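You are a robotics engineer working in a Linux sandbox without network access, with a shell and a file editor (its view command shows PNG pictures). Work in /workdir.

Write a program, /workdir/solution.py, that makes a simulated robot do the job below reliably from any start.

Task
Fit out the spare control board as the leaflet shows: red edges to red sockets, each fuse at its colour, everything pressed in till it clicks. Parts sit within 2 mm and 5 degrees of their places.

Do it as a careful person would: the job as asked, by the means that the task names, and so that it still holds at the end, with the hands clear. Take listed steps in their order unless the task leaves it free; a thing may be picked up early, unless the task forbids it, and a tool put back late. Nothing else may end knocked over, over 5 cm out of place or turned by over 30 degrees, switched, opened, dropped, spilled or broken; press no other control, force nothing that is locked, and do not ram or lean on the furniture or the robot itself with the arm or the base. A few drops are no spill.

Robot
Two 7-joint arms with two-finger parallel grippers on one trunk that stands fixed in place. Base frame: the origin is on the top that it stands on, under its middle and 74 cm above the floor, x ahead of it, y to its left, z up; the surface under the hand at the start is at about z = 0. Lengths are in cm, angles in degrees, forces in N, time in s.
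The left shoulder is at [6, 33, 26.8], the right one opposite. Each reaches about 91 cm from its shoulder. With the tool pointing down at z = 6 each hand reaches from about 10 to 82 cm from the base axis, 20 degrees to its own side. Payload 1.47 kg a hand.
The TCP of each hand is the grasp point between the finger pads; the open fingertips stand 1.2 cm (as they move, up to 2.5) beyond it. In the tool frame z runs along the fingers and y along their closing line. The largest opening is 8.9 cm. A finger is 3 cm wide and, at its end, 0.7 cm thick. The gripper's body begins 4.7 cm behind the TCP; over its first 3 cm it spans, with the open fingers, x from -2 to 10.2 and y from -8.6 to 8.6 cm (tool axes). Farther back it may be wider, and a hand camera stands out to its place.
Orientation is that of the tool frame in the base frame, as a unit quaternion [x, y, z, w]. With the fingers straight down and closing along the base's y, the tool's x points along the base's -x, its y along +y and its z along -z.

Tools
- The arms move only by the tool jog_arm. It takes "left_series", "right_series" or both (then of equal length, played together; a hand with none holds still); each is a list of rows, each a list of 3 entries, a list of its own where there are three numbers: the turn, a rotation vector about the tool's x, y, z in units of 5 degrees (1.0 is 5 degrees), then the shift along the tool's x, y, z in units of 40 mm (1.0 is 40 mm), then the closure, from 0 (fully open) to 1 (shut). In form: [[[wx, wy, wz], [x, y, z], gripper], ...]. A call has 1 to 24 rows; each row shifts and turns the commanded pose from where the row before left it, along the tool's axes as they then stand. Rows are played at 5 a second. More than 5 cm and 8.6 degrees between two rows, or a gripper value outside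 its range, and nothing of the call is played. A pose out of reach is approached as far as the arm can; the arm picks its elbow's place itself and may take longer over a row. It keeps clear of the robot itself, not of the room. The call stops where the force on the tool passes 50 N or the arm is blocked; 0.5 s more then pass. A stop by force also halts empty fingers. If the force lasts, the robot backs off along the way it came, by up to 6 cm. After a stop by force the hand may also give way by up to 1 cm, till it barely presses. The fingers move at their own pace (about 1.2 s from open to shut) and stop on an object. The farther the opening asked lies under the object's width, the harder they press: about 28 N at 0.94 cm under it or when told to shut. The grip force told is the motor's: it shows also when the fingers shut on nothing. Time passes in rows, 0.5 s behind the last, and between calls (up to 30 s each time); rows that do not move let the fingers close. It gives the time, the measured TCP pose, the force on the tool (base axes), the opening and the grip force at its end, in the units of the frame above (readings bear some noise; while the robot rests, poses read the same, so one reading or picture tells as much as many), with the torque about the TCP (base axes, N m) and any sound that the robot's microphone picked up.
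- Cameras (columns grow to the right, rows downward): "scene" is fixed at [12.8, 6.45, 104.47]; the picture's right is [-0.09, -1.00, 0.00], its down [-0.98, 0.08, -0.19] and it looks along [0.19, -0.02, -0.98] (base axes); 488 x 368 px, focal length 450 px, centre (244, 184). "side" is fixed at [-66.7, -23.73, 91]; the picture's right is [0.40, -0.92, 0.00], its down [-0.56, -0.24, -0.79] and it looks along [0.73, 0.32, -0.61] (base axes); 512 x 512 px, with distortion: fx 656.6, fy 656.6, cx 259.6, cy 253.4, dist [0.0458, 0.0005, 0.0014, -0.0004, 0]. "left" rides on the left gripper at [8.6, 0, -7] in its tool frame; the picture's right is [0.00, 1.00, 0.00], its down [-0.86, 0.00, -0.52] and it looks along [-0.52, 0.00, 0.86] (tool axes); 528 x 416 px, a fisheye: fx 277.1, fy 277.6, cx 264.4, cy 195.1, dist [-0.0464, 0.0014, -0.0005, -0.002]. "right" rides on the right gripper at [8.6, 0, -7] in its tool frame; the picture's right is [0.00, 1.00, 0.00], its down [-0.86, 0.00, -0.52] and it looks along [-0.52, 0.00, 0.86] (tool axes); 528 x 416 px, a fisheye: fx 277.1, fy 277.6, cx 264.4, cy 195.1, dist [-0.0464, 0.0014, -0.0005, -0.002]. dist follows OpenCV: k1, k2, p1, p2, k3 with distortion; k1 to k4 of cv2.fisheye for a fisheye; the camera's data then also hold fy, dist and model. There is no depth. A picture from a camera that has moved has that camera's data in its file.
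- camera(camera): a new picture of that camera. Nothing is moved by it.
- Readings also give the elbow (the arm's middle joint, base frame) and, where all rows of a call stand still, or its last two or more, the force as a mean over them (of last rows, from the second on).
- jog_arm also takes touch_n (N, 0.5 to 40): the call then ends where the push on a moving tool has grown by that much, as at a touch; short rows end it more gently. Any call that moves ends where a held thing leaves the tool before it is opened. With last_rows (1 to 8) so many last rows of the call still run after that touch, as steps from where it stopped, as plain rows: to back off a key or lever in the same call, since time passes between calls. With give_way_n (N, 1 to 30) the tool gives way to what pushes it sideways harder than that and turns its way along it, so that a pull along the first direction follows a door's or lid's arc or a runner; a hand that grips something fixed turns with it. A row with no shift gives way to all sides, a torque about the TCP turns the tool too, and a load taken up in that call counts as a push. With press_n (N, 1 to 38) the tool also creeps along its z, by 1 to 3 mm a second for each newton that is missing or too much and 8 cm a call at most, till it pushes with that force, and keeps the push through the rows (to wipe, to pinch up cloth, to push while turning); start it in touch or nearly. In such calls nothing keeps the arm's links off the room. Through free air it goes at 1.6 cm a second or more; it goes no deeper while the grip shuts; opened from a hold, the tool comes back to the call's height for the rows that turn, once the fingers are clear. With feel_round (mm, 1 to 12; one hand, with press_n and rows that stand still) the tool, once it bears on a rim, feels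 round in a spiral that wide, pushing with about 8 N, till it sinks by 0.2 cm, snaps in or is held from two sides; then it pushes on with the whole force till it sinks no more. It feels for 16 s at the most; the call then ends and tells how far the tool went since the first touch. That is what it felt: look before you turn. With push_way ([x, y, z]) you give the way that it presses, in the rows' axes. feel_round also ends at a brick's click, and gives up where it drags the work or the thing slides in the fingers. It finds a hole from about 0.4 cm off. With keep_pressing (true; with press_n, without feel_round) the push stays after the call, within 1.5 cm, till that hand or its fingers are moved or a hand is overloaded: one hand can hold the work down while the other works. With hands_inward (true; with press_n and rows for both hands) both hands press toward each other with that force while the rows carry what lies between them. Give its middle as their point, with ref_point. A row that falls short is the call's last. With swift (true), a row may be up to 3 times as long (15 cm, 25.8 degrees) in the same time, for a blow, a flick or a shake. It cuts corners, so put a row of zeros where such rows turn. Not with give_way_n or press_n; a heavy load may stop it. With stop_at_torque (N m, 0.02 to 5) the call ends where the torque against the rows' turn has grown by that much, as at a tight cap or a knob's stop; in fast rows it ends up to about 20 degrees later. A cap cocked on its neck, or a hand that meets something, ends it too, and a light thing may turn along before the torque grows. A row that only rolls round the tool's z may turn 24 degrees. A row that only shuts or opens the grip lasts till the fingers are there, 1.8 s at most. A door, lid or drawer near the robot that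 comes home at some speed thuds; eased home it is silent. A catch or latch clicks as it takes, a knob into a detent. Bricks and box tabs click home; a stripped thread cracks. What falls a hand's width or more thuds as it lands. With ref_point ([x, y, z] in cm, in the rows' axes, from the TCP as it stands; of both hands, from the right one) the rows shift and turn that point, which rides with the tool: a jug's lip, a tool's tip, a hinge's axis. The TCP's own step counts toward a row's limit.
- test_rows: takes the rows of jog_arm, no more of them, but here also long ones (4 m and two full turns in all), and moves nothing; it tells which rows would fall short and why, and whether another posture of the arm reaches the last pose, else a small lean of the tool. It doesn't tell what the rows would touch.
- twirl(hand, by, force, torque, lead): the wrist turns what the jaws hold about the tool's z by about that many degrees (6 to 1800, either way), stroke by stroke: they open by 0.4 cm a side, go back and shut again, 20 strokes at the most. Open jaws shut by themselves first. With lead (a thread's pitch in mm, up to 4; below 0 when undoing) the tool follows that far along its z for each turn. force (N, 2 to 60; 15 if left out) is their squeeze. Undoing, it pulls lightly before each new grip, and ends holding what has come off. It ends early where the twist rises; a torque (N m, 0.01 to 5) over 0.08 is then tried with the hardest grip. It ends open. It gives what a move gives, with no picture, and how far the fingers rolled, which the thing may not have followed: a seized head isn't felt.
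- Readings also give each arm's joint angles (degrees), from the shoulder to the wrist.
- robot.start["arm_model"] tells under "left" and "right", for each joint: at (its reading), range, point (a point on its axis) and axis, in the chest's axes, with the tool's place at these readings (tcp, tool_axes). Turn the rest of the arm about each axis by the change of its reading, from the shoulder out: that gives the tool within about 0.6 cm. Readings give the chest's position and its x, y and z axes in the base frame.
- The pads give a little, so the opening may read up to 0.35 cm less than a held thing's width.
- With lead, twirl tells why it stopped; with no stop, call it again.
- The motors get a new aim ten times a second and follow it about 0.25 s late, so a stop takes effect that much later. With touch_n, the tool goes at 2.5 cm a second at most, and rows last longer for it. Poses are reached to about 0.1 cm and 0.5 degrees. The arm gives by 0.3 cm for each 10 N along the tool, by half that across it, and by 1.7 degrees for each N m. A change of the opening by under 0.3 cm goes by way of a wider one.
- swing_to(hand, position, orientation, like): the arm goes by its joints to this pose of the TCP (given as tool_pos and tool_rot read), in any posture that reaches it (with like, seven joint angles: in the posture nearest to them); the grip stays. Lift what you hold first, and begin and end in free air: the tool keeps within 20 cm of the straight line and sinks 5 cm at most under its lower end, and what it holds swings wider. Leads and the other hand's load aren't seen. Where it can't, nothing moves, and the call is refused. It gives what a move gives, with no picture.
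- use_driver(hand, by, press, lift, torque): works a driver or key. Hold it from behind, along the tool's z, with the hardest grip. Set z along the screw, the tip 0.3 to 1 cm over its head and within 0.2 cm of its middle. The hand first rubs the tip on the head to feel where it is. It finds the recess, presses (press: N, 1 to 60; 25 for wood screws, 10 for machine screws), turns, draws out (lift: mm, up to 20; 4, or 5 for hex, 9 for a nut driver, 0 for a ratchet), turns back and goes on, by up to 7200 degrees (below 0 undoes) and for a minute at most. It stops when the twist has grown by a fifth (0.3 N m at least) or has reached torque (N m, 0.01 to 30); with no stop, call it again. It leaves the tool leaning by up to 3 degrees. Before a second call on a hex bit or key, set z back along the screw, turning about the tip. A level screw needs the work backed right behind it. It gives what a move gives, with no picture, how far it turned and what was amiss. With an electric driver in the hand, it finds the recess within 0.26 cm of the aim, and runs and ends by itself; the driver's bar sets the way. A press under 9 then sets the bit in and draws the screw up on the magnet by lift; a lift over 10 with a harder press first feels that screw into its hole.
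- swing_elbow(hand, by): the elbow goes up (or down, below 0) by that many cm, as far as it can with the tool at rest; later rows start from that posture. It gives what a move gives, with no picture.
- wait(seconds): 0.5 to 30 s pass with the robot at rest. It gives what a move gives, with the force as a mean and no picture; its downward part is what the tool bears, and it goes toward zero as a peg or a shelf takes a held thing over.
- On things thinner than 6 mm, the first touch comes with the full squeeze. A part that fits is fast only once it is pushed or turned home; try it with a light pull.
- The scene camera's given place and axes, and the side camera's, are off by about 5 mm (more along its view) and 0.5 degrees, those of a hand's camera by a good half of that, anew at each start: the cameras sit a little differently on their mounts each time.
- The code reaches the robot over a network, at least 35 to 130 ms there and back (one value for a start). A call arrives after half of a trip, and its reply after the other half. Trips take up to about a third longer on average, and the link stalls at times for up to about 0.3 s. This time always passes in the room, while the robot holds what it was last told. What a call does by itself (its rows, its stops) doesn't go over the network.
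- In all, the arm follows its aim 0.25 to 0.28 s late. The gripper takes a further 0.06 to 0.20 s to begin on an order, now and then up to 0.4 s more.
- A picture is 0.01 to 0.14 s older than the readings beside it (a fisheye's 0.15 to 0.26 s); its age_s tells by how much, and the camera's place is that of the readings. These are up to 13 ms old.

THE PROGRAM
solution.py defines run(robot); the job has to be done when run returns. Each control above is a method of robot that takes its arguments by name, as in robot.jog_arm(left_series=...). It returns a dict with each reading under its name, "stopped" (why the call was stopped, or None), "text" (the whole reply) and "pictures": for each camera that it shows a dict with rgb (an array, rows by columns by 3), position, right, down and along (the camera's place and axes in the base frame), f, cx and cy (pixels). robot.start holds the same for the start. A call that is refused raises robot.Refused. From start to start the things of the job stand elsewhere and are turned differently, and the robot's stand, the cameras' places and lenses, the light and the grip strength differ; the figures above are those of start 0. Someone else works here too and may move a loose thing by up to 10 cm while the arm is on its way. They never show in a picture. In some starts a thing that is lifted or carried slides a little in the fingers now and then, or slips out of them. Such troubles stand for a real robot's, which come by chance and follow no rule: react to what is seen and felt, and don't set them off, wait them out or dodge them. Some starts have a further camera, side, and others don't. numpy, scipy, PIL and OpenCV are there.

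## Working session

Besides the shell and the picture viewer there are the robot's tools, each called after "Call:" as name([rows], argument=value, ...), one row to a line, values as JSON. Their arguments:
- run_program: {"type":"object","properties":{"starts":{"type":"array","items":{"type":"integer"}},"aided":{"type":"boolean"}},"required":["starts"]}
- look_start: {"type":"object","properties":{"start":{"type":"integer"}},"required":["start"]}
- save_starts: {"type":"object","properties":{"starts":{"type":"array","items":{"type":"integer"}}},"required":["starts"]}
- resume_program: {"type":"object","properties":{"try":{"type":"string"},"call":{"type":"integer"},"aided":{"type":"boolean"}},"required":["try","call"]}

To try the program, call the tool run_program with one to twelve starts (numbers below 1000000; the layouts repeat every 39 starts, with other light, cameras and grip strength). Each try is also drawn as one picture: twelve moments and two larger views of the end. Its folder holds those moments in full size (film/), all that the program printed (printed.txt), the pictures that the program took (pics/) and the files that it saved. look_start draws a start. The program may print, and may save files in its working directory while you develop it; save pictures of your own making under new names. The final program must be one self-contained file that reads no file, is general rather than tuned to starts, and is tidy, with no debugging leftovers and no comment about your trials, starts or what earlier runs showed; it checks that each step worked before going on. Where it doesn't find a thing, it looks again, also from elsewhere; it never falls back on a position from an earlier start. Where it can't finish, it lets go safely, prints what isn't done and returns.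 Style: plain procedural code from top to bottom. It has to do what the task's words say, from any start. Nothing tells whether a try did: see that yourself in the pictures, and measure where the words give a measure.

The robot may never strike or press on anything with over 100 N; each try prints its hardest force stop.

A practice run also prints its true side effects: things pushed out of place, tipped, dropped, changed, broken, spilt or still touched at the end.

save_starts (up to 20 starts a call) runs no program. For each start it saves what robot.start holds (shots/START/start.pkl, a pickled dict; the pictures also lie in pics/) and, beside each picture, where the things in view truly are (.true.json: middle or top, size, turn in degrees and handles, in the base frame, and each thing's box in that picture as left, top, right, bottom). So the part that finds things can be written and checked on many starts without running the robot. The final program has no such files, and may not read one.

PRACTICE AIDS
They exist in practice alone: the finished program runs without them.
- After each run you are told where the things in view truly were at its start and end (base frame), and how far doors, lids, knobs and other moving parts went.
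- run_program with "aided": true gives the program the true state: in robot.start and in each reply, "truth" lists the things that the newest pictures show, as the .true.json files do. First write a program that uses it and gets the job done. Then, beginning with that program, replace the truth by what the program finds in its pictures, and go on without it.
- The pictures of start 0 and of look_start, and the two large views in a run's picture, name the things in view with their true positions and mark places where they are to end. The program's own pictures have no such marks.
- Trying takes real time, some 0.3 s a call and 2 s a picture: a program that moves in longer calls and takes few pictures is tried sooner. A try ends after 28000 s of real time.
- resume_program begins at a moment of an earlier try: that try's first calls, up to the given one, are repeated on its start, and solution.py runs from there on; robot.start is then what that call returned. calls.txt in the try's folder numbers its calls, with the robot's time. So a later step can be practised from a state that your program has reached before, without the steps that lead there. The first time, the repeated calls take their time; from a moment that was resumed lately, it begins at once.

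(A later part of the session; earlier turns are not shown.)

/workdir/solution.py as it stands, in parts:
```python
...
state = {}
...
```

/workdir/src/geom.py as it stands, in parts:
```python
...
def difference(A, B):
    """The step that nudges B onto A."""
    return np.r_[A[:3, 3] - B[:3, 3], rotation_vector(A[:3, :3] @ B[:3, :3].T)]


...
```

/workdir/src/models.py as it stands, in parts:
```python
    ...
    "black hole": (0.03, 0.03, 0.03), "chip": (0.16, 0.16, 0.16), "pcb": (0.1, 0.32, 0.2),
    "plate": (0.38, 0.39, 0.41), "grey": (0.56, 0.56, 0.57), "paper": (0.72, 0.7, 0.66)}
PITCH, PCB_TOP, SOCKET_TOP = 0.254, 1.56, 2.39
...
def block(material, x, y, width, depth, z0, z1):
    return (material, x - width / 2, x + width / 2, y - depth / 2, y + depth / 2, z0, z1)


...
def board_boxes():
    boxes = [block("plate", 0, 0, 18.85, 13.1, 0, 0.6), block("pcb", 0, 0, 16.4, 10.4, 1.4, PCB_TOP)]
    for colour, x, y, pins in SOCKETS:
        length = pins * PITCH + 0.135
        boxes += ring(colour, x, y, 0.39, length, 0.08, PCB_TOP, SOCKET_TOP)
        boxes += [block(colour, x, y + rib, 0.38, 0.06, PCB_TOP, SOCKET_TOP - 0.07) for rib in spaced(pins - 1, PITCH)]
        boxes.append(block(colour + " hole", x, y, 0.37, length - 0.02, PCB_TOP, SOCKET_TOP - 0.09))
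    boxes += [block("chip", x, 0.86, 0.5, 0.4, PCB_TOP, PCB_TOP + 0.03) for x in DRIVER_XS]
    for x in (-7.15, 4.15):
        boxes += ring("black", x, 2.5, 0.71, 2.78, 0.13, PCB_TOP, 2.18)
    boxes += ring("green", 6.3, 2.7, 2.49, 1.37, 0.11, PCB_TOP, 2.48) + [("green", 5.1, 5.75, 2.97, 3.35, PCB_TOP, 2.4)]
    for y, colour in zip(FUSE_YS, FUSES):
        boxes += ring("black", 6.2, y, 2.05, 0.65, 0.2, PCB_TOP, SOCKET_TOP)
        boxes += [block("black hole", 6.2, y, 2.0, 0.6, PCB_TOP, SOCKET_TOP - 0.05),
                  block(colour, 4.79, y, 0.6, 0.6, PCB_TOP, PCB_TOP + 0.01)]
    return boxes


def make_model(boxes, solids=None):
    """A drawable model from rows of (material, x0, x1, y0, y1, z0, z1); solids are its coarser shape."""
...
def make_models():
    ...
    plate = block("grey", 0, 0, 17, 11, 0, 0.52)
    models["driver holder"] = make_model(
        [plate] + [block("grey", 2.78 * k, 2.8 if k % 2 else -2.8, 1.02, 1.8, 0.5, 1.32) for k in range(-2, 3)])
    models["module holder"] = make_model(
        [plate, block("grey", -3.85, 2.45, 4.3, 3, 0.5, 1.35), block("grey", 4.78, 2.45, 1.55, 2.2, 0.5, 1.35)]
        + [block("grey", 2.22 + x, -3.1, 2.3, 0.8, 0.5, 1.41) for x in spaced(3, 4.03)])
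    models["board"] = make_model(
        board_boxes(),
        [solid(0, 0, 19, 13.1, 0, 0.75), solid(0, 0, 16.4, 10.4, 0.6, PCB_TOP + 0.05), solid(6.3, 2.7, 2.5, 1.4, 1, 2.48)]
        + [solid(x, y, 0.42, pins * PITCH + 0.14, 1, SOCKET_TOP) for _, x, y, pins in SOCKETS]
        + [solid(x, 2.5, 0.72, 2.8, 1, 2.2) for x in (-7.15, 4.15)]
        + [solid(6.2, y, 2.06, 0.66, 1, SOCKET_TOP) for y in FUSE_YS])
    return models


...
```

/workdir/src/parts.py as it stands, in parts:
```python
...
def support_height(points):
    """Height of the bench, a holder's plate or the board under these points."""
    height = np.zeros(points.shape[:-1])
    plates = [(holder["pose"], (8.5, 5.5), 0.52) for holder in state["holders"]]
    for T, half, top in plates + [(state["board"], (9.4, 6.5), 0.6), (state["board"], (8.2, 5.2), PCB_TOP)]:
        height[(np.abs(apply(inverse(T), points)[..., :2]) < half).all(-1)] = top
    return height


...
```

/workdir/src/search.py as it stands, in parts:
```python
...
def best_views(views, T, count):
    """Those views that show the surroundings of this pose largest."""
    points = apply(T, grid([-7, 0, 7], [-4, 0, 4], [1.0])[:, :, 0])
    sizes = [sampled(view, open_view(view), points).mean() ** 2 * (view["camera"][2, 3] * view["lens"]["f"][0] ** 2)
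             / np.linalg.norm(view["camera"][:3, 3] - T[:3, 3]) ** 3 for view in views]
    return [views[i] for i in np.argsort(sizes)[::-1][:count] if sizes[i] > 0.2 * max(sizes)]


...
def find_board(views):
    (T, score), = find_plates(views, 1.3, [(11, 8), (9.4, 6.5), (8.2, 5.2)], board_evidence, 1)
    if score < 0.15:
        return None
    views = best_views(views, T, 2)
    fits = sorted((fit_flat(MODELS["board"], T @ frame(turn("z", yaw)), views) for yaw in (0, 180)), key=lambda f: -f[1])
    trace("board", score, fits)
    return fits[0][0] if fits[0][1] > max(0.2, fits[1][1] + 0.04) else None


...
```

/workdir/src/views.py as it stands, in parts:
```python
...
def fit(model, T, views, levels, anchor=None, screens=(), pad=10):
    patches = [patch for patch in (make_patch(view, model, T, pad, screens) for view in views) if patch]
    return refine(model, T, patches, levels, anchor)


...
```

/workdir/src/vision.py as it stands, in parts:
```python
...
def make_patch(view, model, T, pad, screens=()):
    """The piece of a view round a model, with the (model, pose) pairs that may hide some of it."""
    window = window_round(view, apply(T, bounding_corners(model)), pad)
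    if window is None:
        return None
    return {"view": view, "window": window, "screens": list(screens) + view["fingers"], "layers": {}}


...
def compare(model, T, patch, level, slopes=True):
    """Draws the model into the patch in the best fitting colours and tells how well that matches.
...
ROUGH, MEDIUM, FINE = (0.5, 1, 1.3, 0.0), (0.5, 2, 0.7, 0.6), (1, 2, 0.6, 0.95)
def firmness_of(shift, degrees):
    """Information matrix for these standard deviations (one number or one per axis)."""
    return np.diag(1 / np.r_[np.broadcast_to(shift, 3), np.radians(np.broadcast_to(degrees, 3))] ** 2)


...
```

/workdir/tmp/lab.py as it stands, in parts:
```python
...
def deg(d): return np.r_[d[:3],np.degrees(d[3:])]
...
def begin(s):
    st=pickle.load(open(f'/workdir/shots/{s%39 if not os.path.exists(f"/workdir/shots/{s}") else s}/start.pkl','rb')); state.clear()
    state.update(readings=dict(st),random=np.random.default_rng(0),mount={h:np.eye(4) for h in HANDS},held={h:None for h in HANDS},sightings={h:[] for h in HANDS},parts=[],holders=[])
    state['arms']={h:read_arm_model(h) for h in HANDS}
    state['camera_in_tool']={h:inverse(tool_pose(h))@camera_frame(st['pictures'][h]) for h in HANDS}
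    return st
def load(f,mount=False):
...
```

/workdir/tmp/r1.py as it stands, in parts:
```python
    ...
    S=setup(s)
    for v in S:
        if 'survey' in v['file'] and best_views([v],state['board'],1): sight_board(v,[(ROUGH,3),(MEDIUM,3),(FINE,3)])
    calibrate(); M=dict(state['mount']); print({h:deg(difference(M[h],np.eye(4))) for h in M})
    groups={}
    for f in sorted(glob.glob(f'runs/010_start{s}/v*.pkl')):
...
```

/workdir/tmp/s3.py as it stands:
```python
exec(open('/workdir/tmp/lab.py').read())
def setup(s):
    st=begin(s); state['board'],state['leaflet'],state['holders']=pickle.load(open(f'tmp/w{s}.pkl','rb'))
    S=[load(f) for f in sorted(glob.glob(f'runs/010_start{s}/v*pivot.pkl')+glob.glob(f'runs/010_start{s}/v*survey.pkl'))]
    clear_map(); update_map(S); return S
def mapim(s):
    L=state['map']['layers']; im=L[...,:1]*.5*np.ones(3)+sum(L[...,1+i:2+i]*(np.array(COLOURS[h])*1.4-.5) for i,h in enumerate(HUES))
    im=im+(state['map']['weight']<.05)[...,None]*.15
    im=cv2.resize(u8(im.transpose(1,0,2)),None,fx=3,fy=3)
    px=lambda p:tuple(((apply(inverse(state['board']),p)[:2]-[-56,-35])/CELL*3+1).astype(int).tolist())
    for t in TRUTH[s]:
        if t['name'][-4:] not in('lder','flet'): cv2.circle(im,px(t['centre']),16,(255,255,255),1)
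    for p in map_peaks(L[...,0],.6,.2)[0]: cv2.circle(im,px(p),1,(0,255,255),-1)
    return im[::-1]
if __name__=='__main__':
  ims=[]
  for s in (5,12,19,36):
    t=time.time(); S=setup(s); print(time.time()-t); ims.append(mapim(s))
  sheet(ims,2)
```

View /workdir/tmp/a.png

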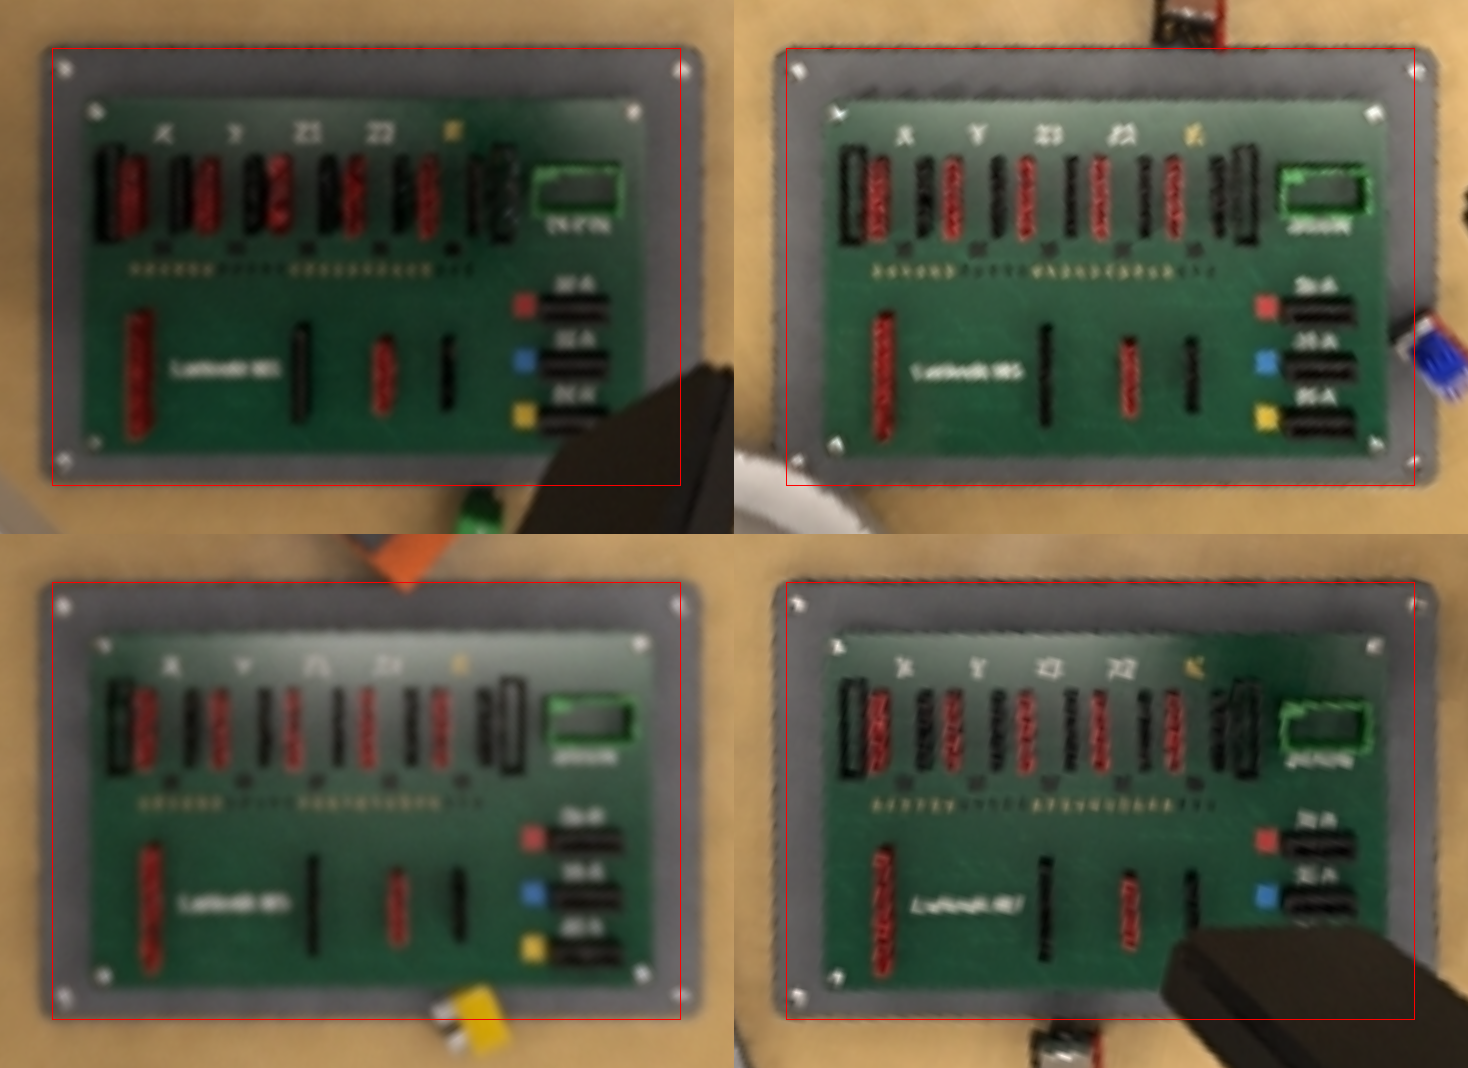

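```bash
cd /workdir && ls runs/009_start0 runs/007_start0 | head -70 | tr '\n' ' '; cat > tmp/r5.py <<'E'
__name__='x'; exec(open('/workdir/tmp/s3.py').read())
V=[]
begin(0)
for f in sorted(glob.glob('runs/009_start0/v*board.pkl')):
    d=pickle.load(open(sorted(glob.glob('runs/009_start0/v*.pkl'))[-1],'rb')); state['mount']=d['mount']
    v=load(f); V.append((v,d['board']))
for s in (5,12,19,36):
    S=setup(s); state['board'],state['mount']=pickle.load(open(f'tmp/cal{s}.pkl','rb'))
    W=[load(f) for f in sorted(glob.glob(f'runs/010_start{s}/v*.pkl'))]
    V+=[(v,state['board']) for v in best_views(W,state['board'],3)]
base=board_boxes()[2:]
p=np.array([-9.75,10.1,-6.58,6.6,0.6,-8.0,8.35,-5.2,5.2,PCB_TOP])
def mod(p): return make_model([('plate',*p[:4],0,p[4]),('pcb',*p[5:9],p[9]-.16,p[9])]+base)
for it in range(3):
    m=mod(p); P=[]
    for v,B in V:
        T,res,H=fit(m,B,[v],[(MEDIUM,2),(FINE,4)],(B,firmness_of(.3,.5))); P.append((T,make_patch(v,m,T,10)))
        if it==2: print(v['file'][-30:],deg(difference(T,B)))
    for i in range(len(p)):
        ds=np.array([-.06,-.03,0,.03,.06]); c=[]
        for d in ds:
            q=p.copy(); q[i]+=d; mm=mod(q); c.append(sum(compare(mm,T,pa,FINE,False)['cost'] for T,pa in P))
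        a=np.polyfit(ds,c,2); p[i]+=np.clip(-a[1]/2/a[0],-.08,.08) if a[0]>0 else ds[np.argmin(c)]
    print(p)
E
time python tmp/r5.py
```

```text
runs/007_start0: calls.txt film film.png log.txt pics printed.txt solution.py v000_left_swing.pkl v001_left_waited.pkl v002_left_back.pkl v003_left_waited.pkl v004_left_back.pkl v005_left_waited.pkl v006_left_back.pkl v007_left_back.pkl v008_left_back.pkl v009_left_small.pkl v010_left_small.pkl v011_left_small.pkl v012_left_small.pkl v013_left_small.pkl v014_left_small.pkl v015_left_small.pkl v016_left_small.pkl v017_left_small.pkl v018_left_small.pkl v019_left_small.pkl v020_left_small.pkl v021_left_far.pkl v022_left_far.pkl v023_left_far.pkl v024_left_far.pkl v025_left_far.pkl v026_left_far.pkl v027_left_far.pkl v028_left_far.pkl v029_left_yaw.pkl v030_left_yaw.pkl v031_left_yaw.pkl v032_left_yaw.pkl v033_left_yaw.pkl v034_left_yaw.pkl  runs/009_start0: calls.txt film film.png log.txt pics printed.txt solution.py try.txt v000_left_board.pkl v001_left_board.pkl v002_left_board.pkl v003_left_pick.pkl v004_left_pick.pkl v005_left_pick.pkl v006_left_pick.pkl v007_left_hover.pkl v008_left_try.pkl v009_left_try.pkl v010_left_try.pkl v011_left_try.pkl v012_left_try.pkl v013_left_try.pkl v014_left_try.pkl v015_left_try.pkl v016_left_try.pkl [-9.804 10.086 -6.562  6.586  0.584 -8.069  8.337 -5.28   5.26   1.5  ]
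[-9.841 10.075 -6.561  6.577  0.574 -8.11   8.351 -5.304  5.303  1.458]
009_start0/v000_left_board.pkl [ 0.002  0.054 -0.177  0.117 -0.11  -0.019]
009_start0/v001_left_board.pkl [ 0.007  0.026 -0.183 -0.025  0.102 -0.043]
009_start0/v002_left_board.pkl [ 0.016  0.051 -0.168  0.018  0.037 -0.049]
0_start5/v017_right_survey.pkl [ 0.002 -0.006  0.106 -0.045  0.042 -0.032]
_start5/v011_left_extruder.pkl [ 0.038  0.056  0.042  0.68   0.126 -0.   ]
/010_start5/v010_left_axis.pkl [ 0.005 -0.033  0.098  0.021  0.286  0.07 ]
0_start12/v004_left_survey.pkl [-0.015 -0.017  0.017  0.094 -0.077  0.034]
010_start12/v008_left_axis.pkl [ 0.014  0.156 -0.037  0.339  0.072  0.063]
010_start12/v007_left_axis.pkl [ 0.     0.015  0.02   0.138 -0.082 -0.064]
/010_start19/v017_left_fan.pkl [-0.045 -0.013  0.003 -0.076 -0.167  0.054]
0_start19/v004_left_survey.pkl [ 0.007  0.009  0.017  0.105 -0.002  0.131]
010_start19/v005_left_axis.pkl [ 0.01  -0.004  0.034 -0.083 -0.275  0.146]
10_start36/v015_left_radio.pkl [0.008 0.018 0.036 0.191 0.05  0.076]
10_start36/v016_left_radio.pkl [0.004 0.015 0.037 0.188 0.05  0.077]
/010_start36/v017_left_fan.pkl [ 0.004  0.025  0.008 -0.079 -0.252 -0.191]
[-9.857 10.069 -6.563  6.574  0.567 -8.138  8.367 -5.326  5.313  1.425]
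real	2m21.930s
user	2m20.307s
sys	0m0.620s
```

```bash
cd /workdir && python - <<'E'
s=open('src/models.py').read()
s=s.replace('''    boxes = [block("plate", 0, 0, 18.85, 13.1, 0, 0.6), block("pcb", 0, 0, 16.4, 10.4, 1.4, PCB_TOP)]''','''    boxes = [block("plate", 0.11, 0, 19.92, 13.14, 0, 0.58), block("pcb", 0.11, 0, 16.42, 10.45, 1.4, PCB_TOP),
             block("shade", 0.11, 0, 16, 10, 0.58, 1.4)]''')
s=s.replace('''"plate": (0.38, 0.39, 0.41),''','''"shade": (0.2, 0.2, 0.2), "plate": (0.38, 0.39, 0.41),''')
s=s.replace("solid(0, 0, 19, 13.1, 0, 0.75), solid(0, 0, 16.4, 10.4, 0.6, PCB_TOP + 0.05)","solid(0.11, 0, 19.95, 13.15, 0, 0.65), solid(0.11, 0, 16.45, 10.45, 0.6, PCB_TOP + 0.03)")
open('src/models.py','w').write(s)
s=open('src/parts.py').read()
s=s.replace('(9.4, 6.5), 0.6)','(10, 6.6), 0.6)'); open('src/parts.py','w').write(s)
s=open('src/search.py').read()
s=s.replace('[(11, 8), (9.4, 6.5), (8.2, 5.2)]','[(11.5, 8), (10, 6.6), (8.2, 5.2)]'); open('src/search.py','w').write(s)
s=open('tmp/r1.py').read()
a=s.index("    for v in S:"); b=s.index("    groups={}")
s=s[:a]+"    state['board'],state['mount']=pickle.load(open(f'tmp/cal{s}.pkl','rb'))\n"+s[b:]
open('tmp/r1.py','w').write(s)
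E
(python tmp/r3.py 5 12; python tmp/r1.py 5 12) > tmp/o1.txt & (python tmp/r3.py 19 36; python tmp/r1.py 19 36) > tmp/o2.txt; wait; cat tmp/o1.txt tmp/o2.txt | grep -v '^    ' | cut -c1-170;  cat tmp/o1.txt tmp/o2.txt | grep '^    ' | awk '{printf "%s:%s ", $3,$9}'
```

```text
5 {'left': array([ 0.196, -0.05 , -0.123,  0.263, -0.012,  0.04 ]), 'right': array([ 0.069, -0.074,  0.053,  0.037,  0.03 ,  0.022])}
5 {'left': array([ 0.196, -0.049, -0.123,  0.268, -0.013,  0.041]), 'right': array([ 0.069, -0.074,  0.053,  0.038,  0.031,  0.023])}
12 {'left': array([ 0.009,  0.188, -0.152, -0.086, -0.052,  0.097]), 'right': array([ 0.019, -0.098,  0.027,  0.062,  0.134, -0.055])}
12 {'left': array([ 0.01 ,  0.188, -0.152, -0.086, -0.054,  0.098]), 'right': array([ 0.019, -0.093,  0.024,  0.062,  0.131, -0.059])}
5 axis driver t2.2 share 0.79 err [-0.03 -0.02 -0.04] tilt 0 0 yaw -20 -21.0 low -0.03 0.0 [(615, 0), (703, 179), (1106, 30)]
5 axis driver t1.8 share 0.61 err [-0.09  0.02 -0.05] tilt 1 0 yaw 0 1.0 low -0.06 0.0 [(1195, 0), (1323, 179), (1574, 176)]
5 axis driver t1.9 share 0.86 err [-0.07 -0.03 -0.04] tilt 179 180 yaw -99 -99.0 low -0.04 0.0 [(388, 0), (437, 179), (1016, 58)]
5 extruder driver t2.0 share 0.64 err [-0.07  0.08 -0.1 ] tilt 1 0 yaw -18 162.0 low -0.11 0.0 [(1213, 0), (1315, 179), (2818, 48)]
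19 {'left': array([ 0.198, -0.191, -0.429, -0.084, -0.327, -0.102]), 'right': array([ 0.043, -0.172,  0.007, -0.13 ,  0.098,  0.115])}
19 {'left': array([ 0.146, -0.241, -0.427, -0.169, -0.225, -0.202]), 'right': array([ 0.056, -0.181,  0.005, -0.132,  0.082,  0.163])}
36 {'left': array([ 0.213, -0.083, -0.212, -0.329,  0.161,  0.082]), 'right': array([ 0.091, -0.003,  0.321, -0.202, -0.049,  0.012])}
36 {'left': array([ 0.212, -0.083, -0.212, -0.328,  0.165,  0.083]), 'right': array([ 0.092, -0.004,  0.319, -0.202, -0.05 ,  0.013])}
19 axis driver t2.2 share 0.04 err [1.16 0.56 4.25] tilt 104 0 yaw -165 -14.0 low 4.15 0.0 [(2722, 0), (2858, 78), (2880, 157)]
19 axis driver t2.0 share 0.80 err [-0.04 -0.   -0.04] tilt 0 0 yaw 56 56.0 low -0.03 0.0 [(467, 0), (575, 179), (999, 100)]
19 axis driver t1.9 share 0.78 err [-0.06  0.   -0.03] tilt 1 0 yaw 73 73.0 low 0.56 0.6 [(760, 0), (769, 179), (1192, 94)]
19 axis driver t1.8 share 0.82 err [ 0.04 -0.06 -0.02] tilt 0 0 yaw 20 20.0 low -0.02 0.0 [(418, 0), (473, 179), (884, 108)]
19 extruder driver t2.0 share 0.66 err [-0.04 -0.02  0.02] tilt 1 0 yaw -118 -117.0 low 0.01 0.0 [(516, 0), (702, 179), (1222, 94)]
19 terminal block t1.5 share 0.63 err [-0.04 -0.01  0.02] tilt 2 0 yaw -106 -106.0 low -0.05 0.0 [(354, 0), (542, 179), (560, 175)]
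19 fan bridge t7.0 share 0.58 err [-0.03 -0.04 -0.  ] tilt 2 2 yaw 48 -132.0 low -0.05 0.0 [(14955, 0), (14955, 179), (24200, 56)]
19 red fuse t1.1 share 0.57 err [-0.04 -0.01  0.11] tilt 178 180 yaw 77 -101.0 low 0.08 0.0 [(570, 0), (570, 180), (838, 22)]
19 blue fuse t1.0 share 0.79 err [-0.04 -0.03  0.1 ] tilt 92 90 yaw 149 -31.0 low 0.12 0.0 [(490, 0), (490, 179), (1248, 179)]
19 host module t5.5 share -0.11 err [ 0.01 -0.23  0.32] tilt 8 0 yaw -42 43.0 low -0.08 0.0 [(25008, 0), (25242, 177), (28692, 98)]
19 radio module t1.8 share 0.59 err [-0.01 -0.04  0.24] tilt 15 0 yaw 19 21.0 low 0.03 0.0 [(1892, 0), (2126, 179), (3006, 154)]
36 axis driver t2.1 share 0.62 err [0.09 0.09 0.01] tilt 2 0 yaw 132 132.0 low -0.00 0.0 [(1271, 0), (1392, 179), (1841, 29)]
36 axis driver t2.2 share 0.72 err [ 0.05 -0.04 -0.04] tilt 100 100 yaw -131 -133.0 low -0.07 -0.2 [(1183, 0), (1594, 179), (2128, 172)]
36 axis driver t2.1 share 0.58 err [0.11 0.06 0.1 ] tilt 1 0 yaw 165 166.0 low 0.09 0.0 [(1335, 0), (1420, 179), (1706, 119)]
36 extruder driver t2.1 share 0.73 err [-0.04  0.02  0.02] tilt 1 0 yaw 103 103.0 low 0.02 0.0 [(1917, 0), (1965, 179), (2780, 99)]
36 host module t4.7 share 0.60 err [ 0.04  0.16 -0.06] tilt 1 0 yaw 113 113.0 low -0.13 0.0 [(4406, 0), (4677, 179), (14379, 147)]
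36 radio module t2.1 share 0.87 err [0.07 0.07 0.11] tilt 27 25 yaw 46 46.0 low 0.12 -0.3 [(1955, 0), (3458, 178), (4106, 60)]
36 fan bridge t7.0 share 0.59 err [ 0.07 -0.    0.01] tilt 1 0 yaw 37 -143.0 low -0.02 0.0 [(24980, 0), (24980, 180), (39786, 179)]
36 axis driver t2.1 share 0.81 err [ 0.09 -0.03  0.08] tilt 0 0 yaw -23 -23.0 low 0.09 0.0 [(1190, 0), (1251, 179), (1750, 91)]
36 red fuse t1.1 share 0.80 err [0.08 0.   0.09] tilt 91 90 yaw -72 -72.0 low 0.73 0.6 [(988, 0), (988, 180), (1125, 168)]
36 yellow fuse t1.2 share 0.75 err [0.1  0.05 0.04] tilt 91 90 yaw -130 -130.0 low 0.08 0.0 [(1039, 0), (1039, 179), (1398, 179)]
20:-0.01 15:-0.07 32:-0.08 24:0.10 39:-0.10 22:0.10 12:-0.01 26:-0.09 32:-0.01 24:0.12 20:-0.00 22:0.12 22:0.11 26:0.05 42:0.07 47:-0.32 42:-0.04 42:-0.02 24:0.03 31:-0.00 11:0.00 25:-0.00 21:0.11 24:0.03 44:-0.07 21:0.00 45:-0.12 33:-0.09 42:-0.30 18:-0.05 18:-0.05 24:0.02 32:-0.04 26:-0.08 32:-0.12 42:-0.11 44:-0.16 29:0.04 Traceback (most recent call last):
  File "/workdir/tmp/r1.py", line 18, in <module>
    print(s,k,'t%.1f'%(time.time()-t0),'share %.2f'%sh,'err',(apply(T,middle_of(m))-c).round(2),'tilt',round(np.degrees(np.arccos(T[2,2]))),t['tilt'],'yaw',round(heading(T)),t['yaw'],'low %.2f'%apply(T,m['corners'])[...,2].min(),t['foot_top_z'][0],[(int(c_),int(apart(U,T)[1])) for (_,U),c_ in zip(*last[FINE])])
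                                                                                                                                                                                                                                                          ~~~^^^^
OverflowError: cannot convert float infinity to integer
```

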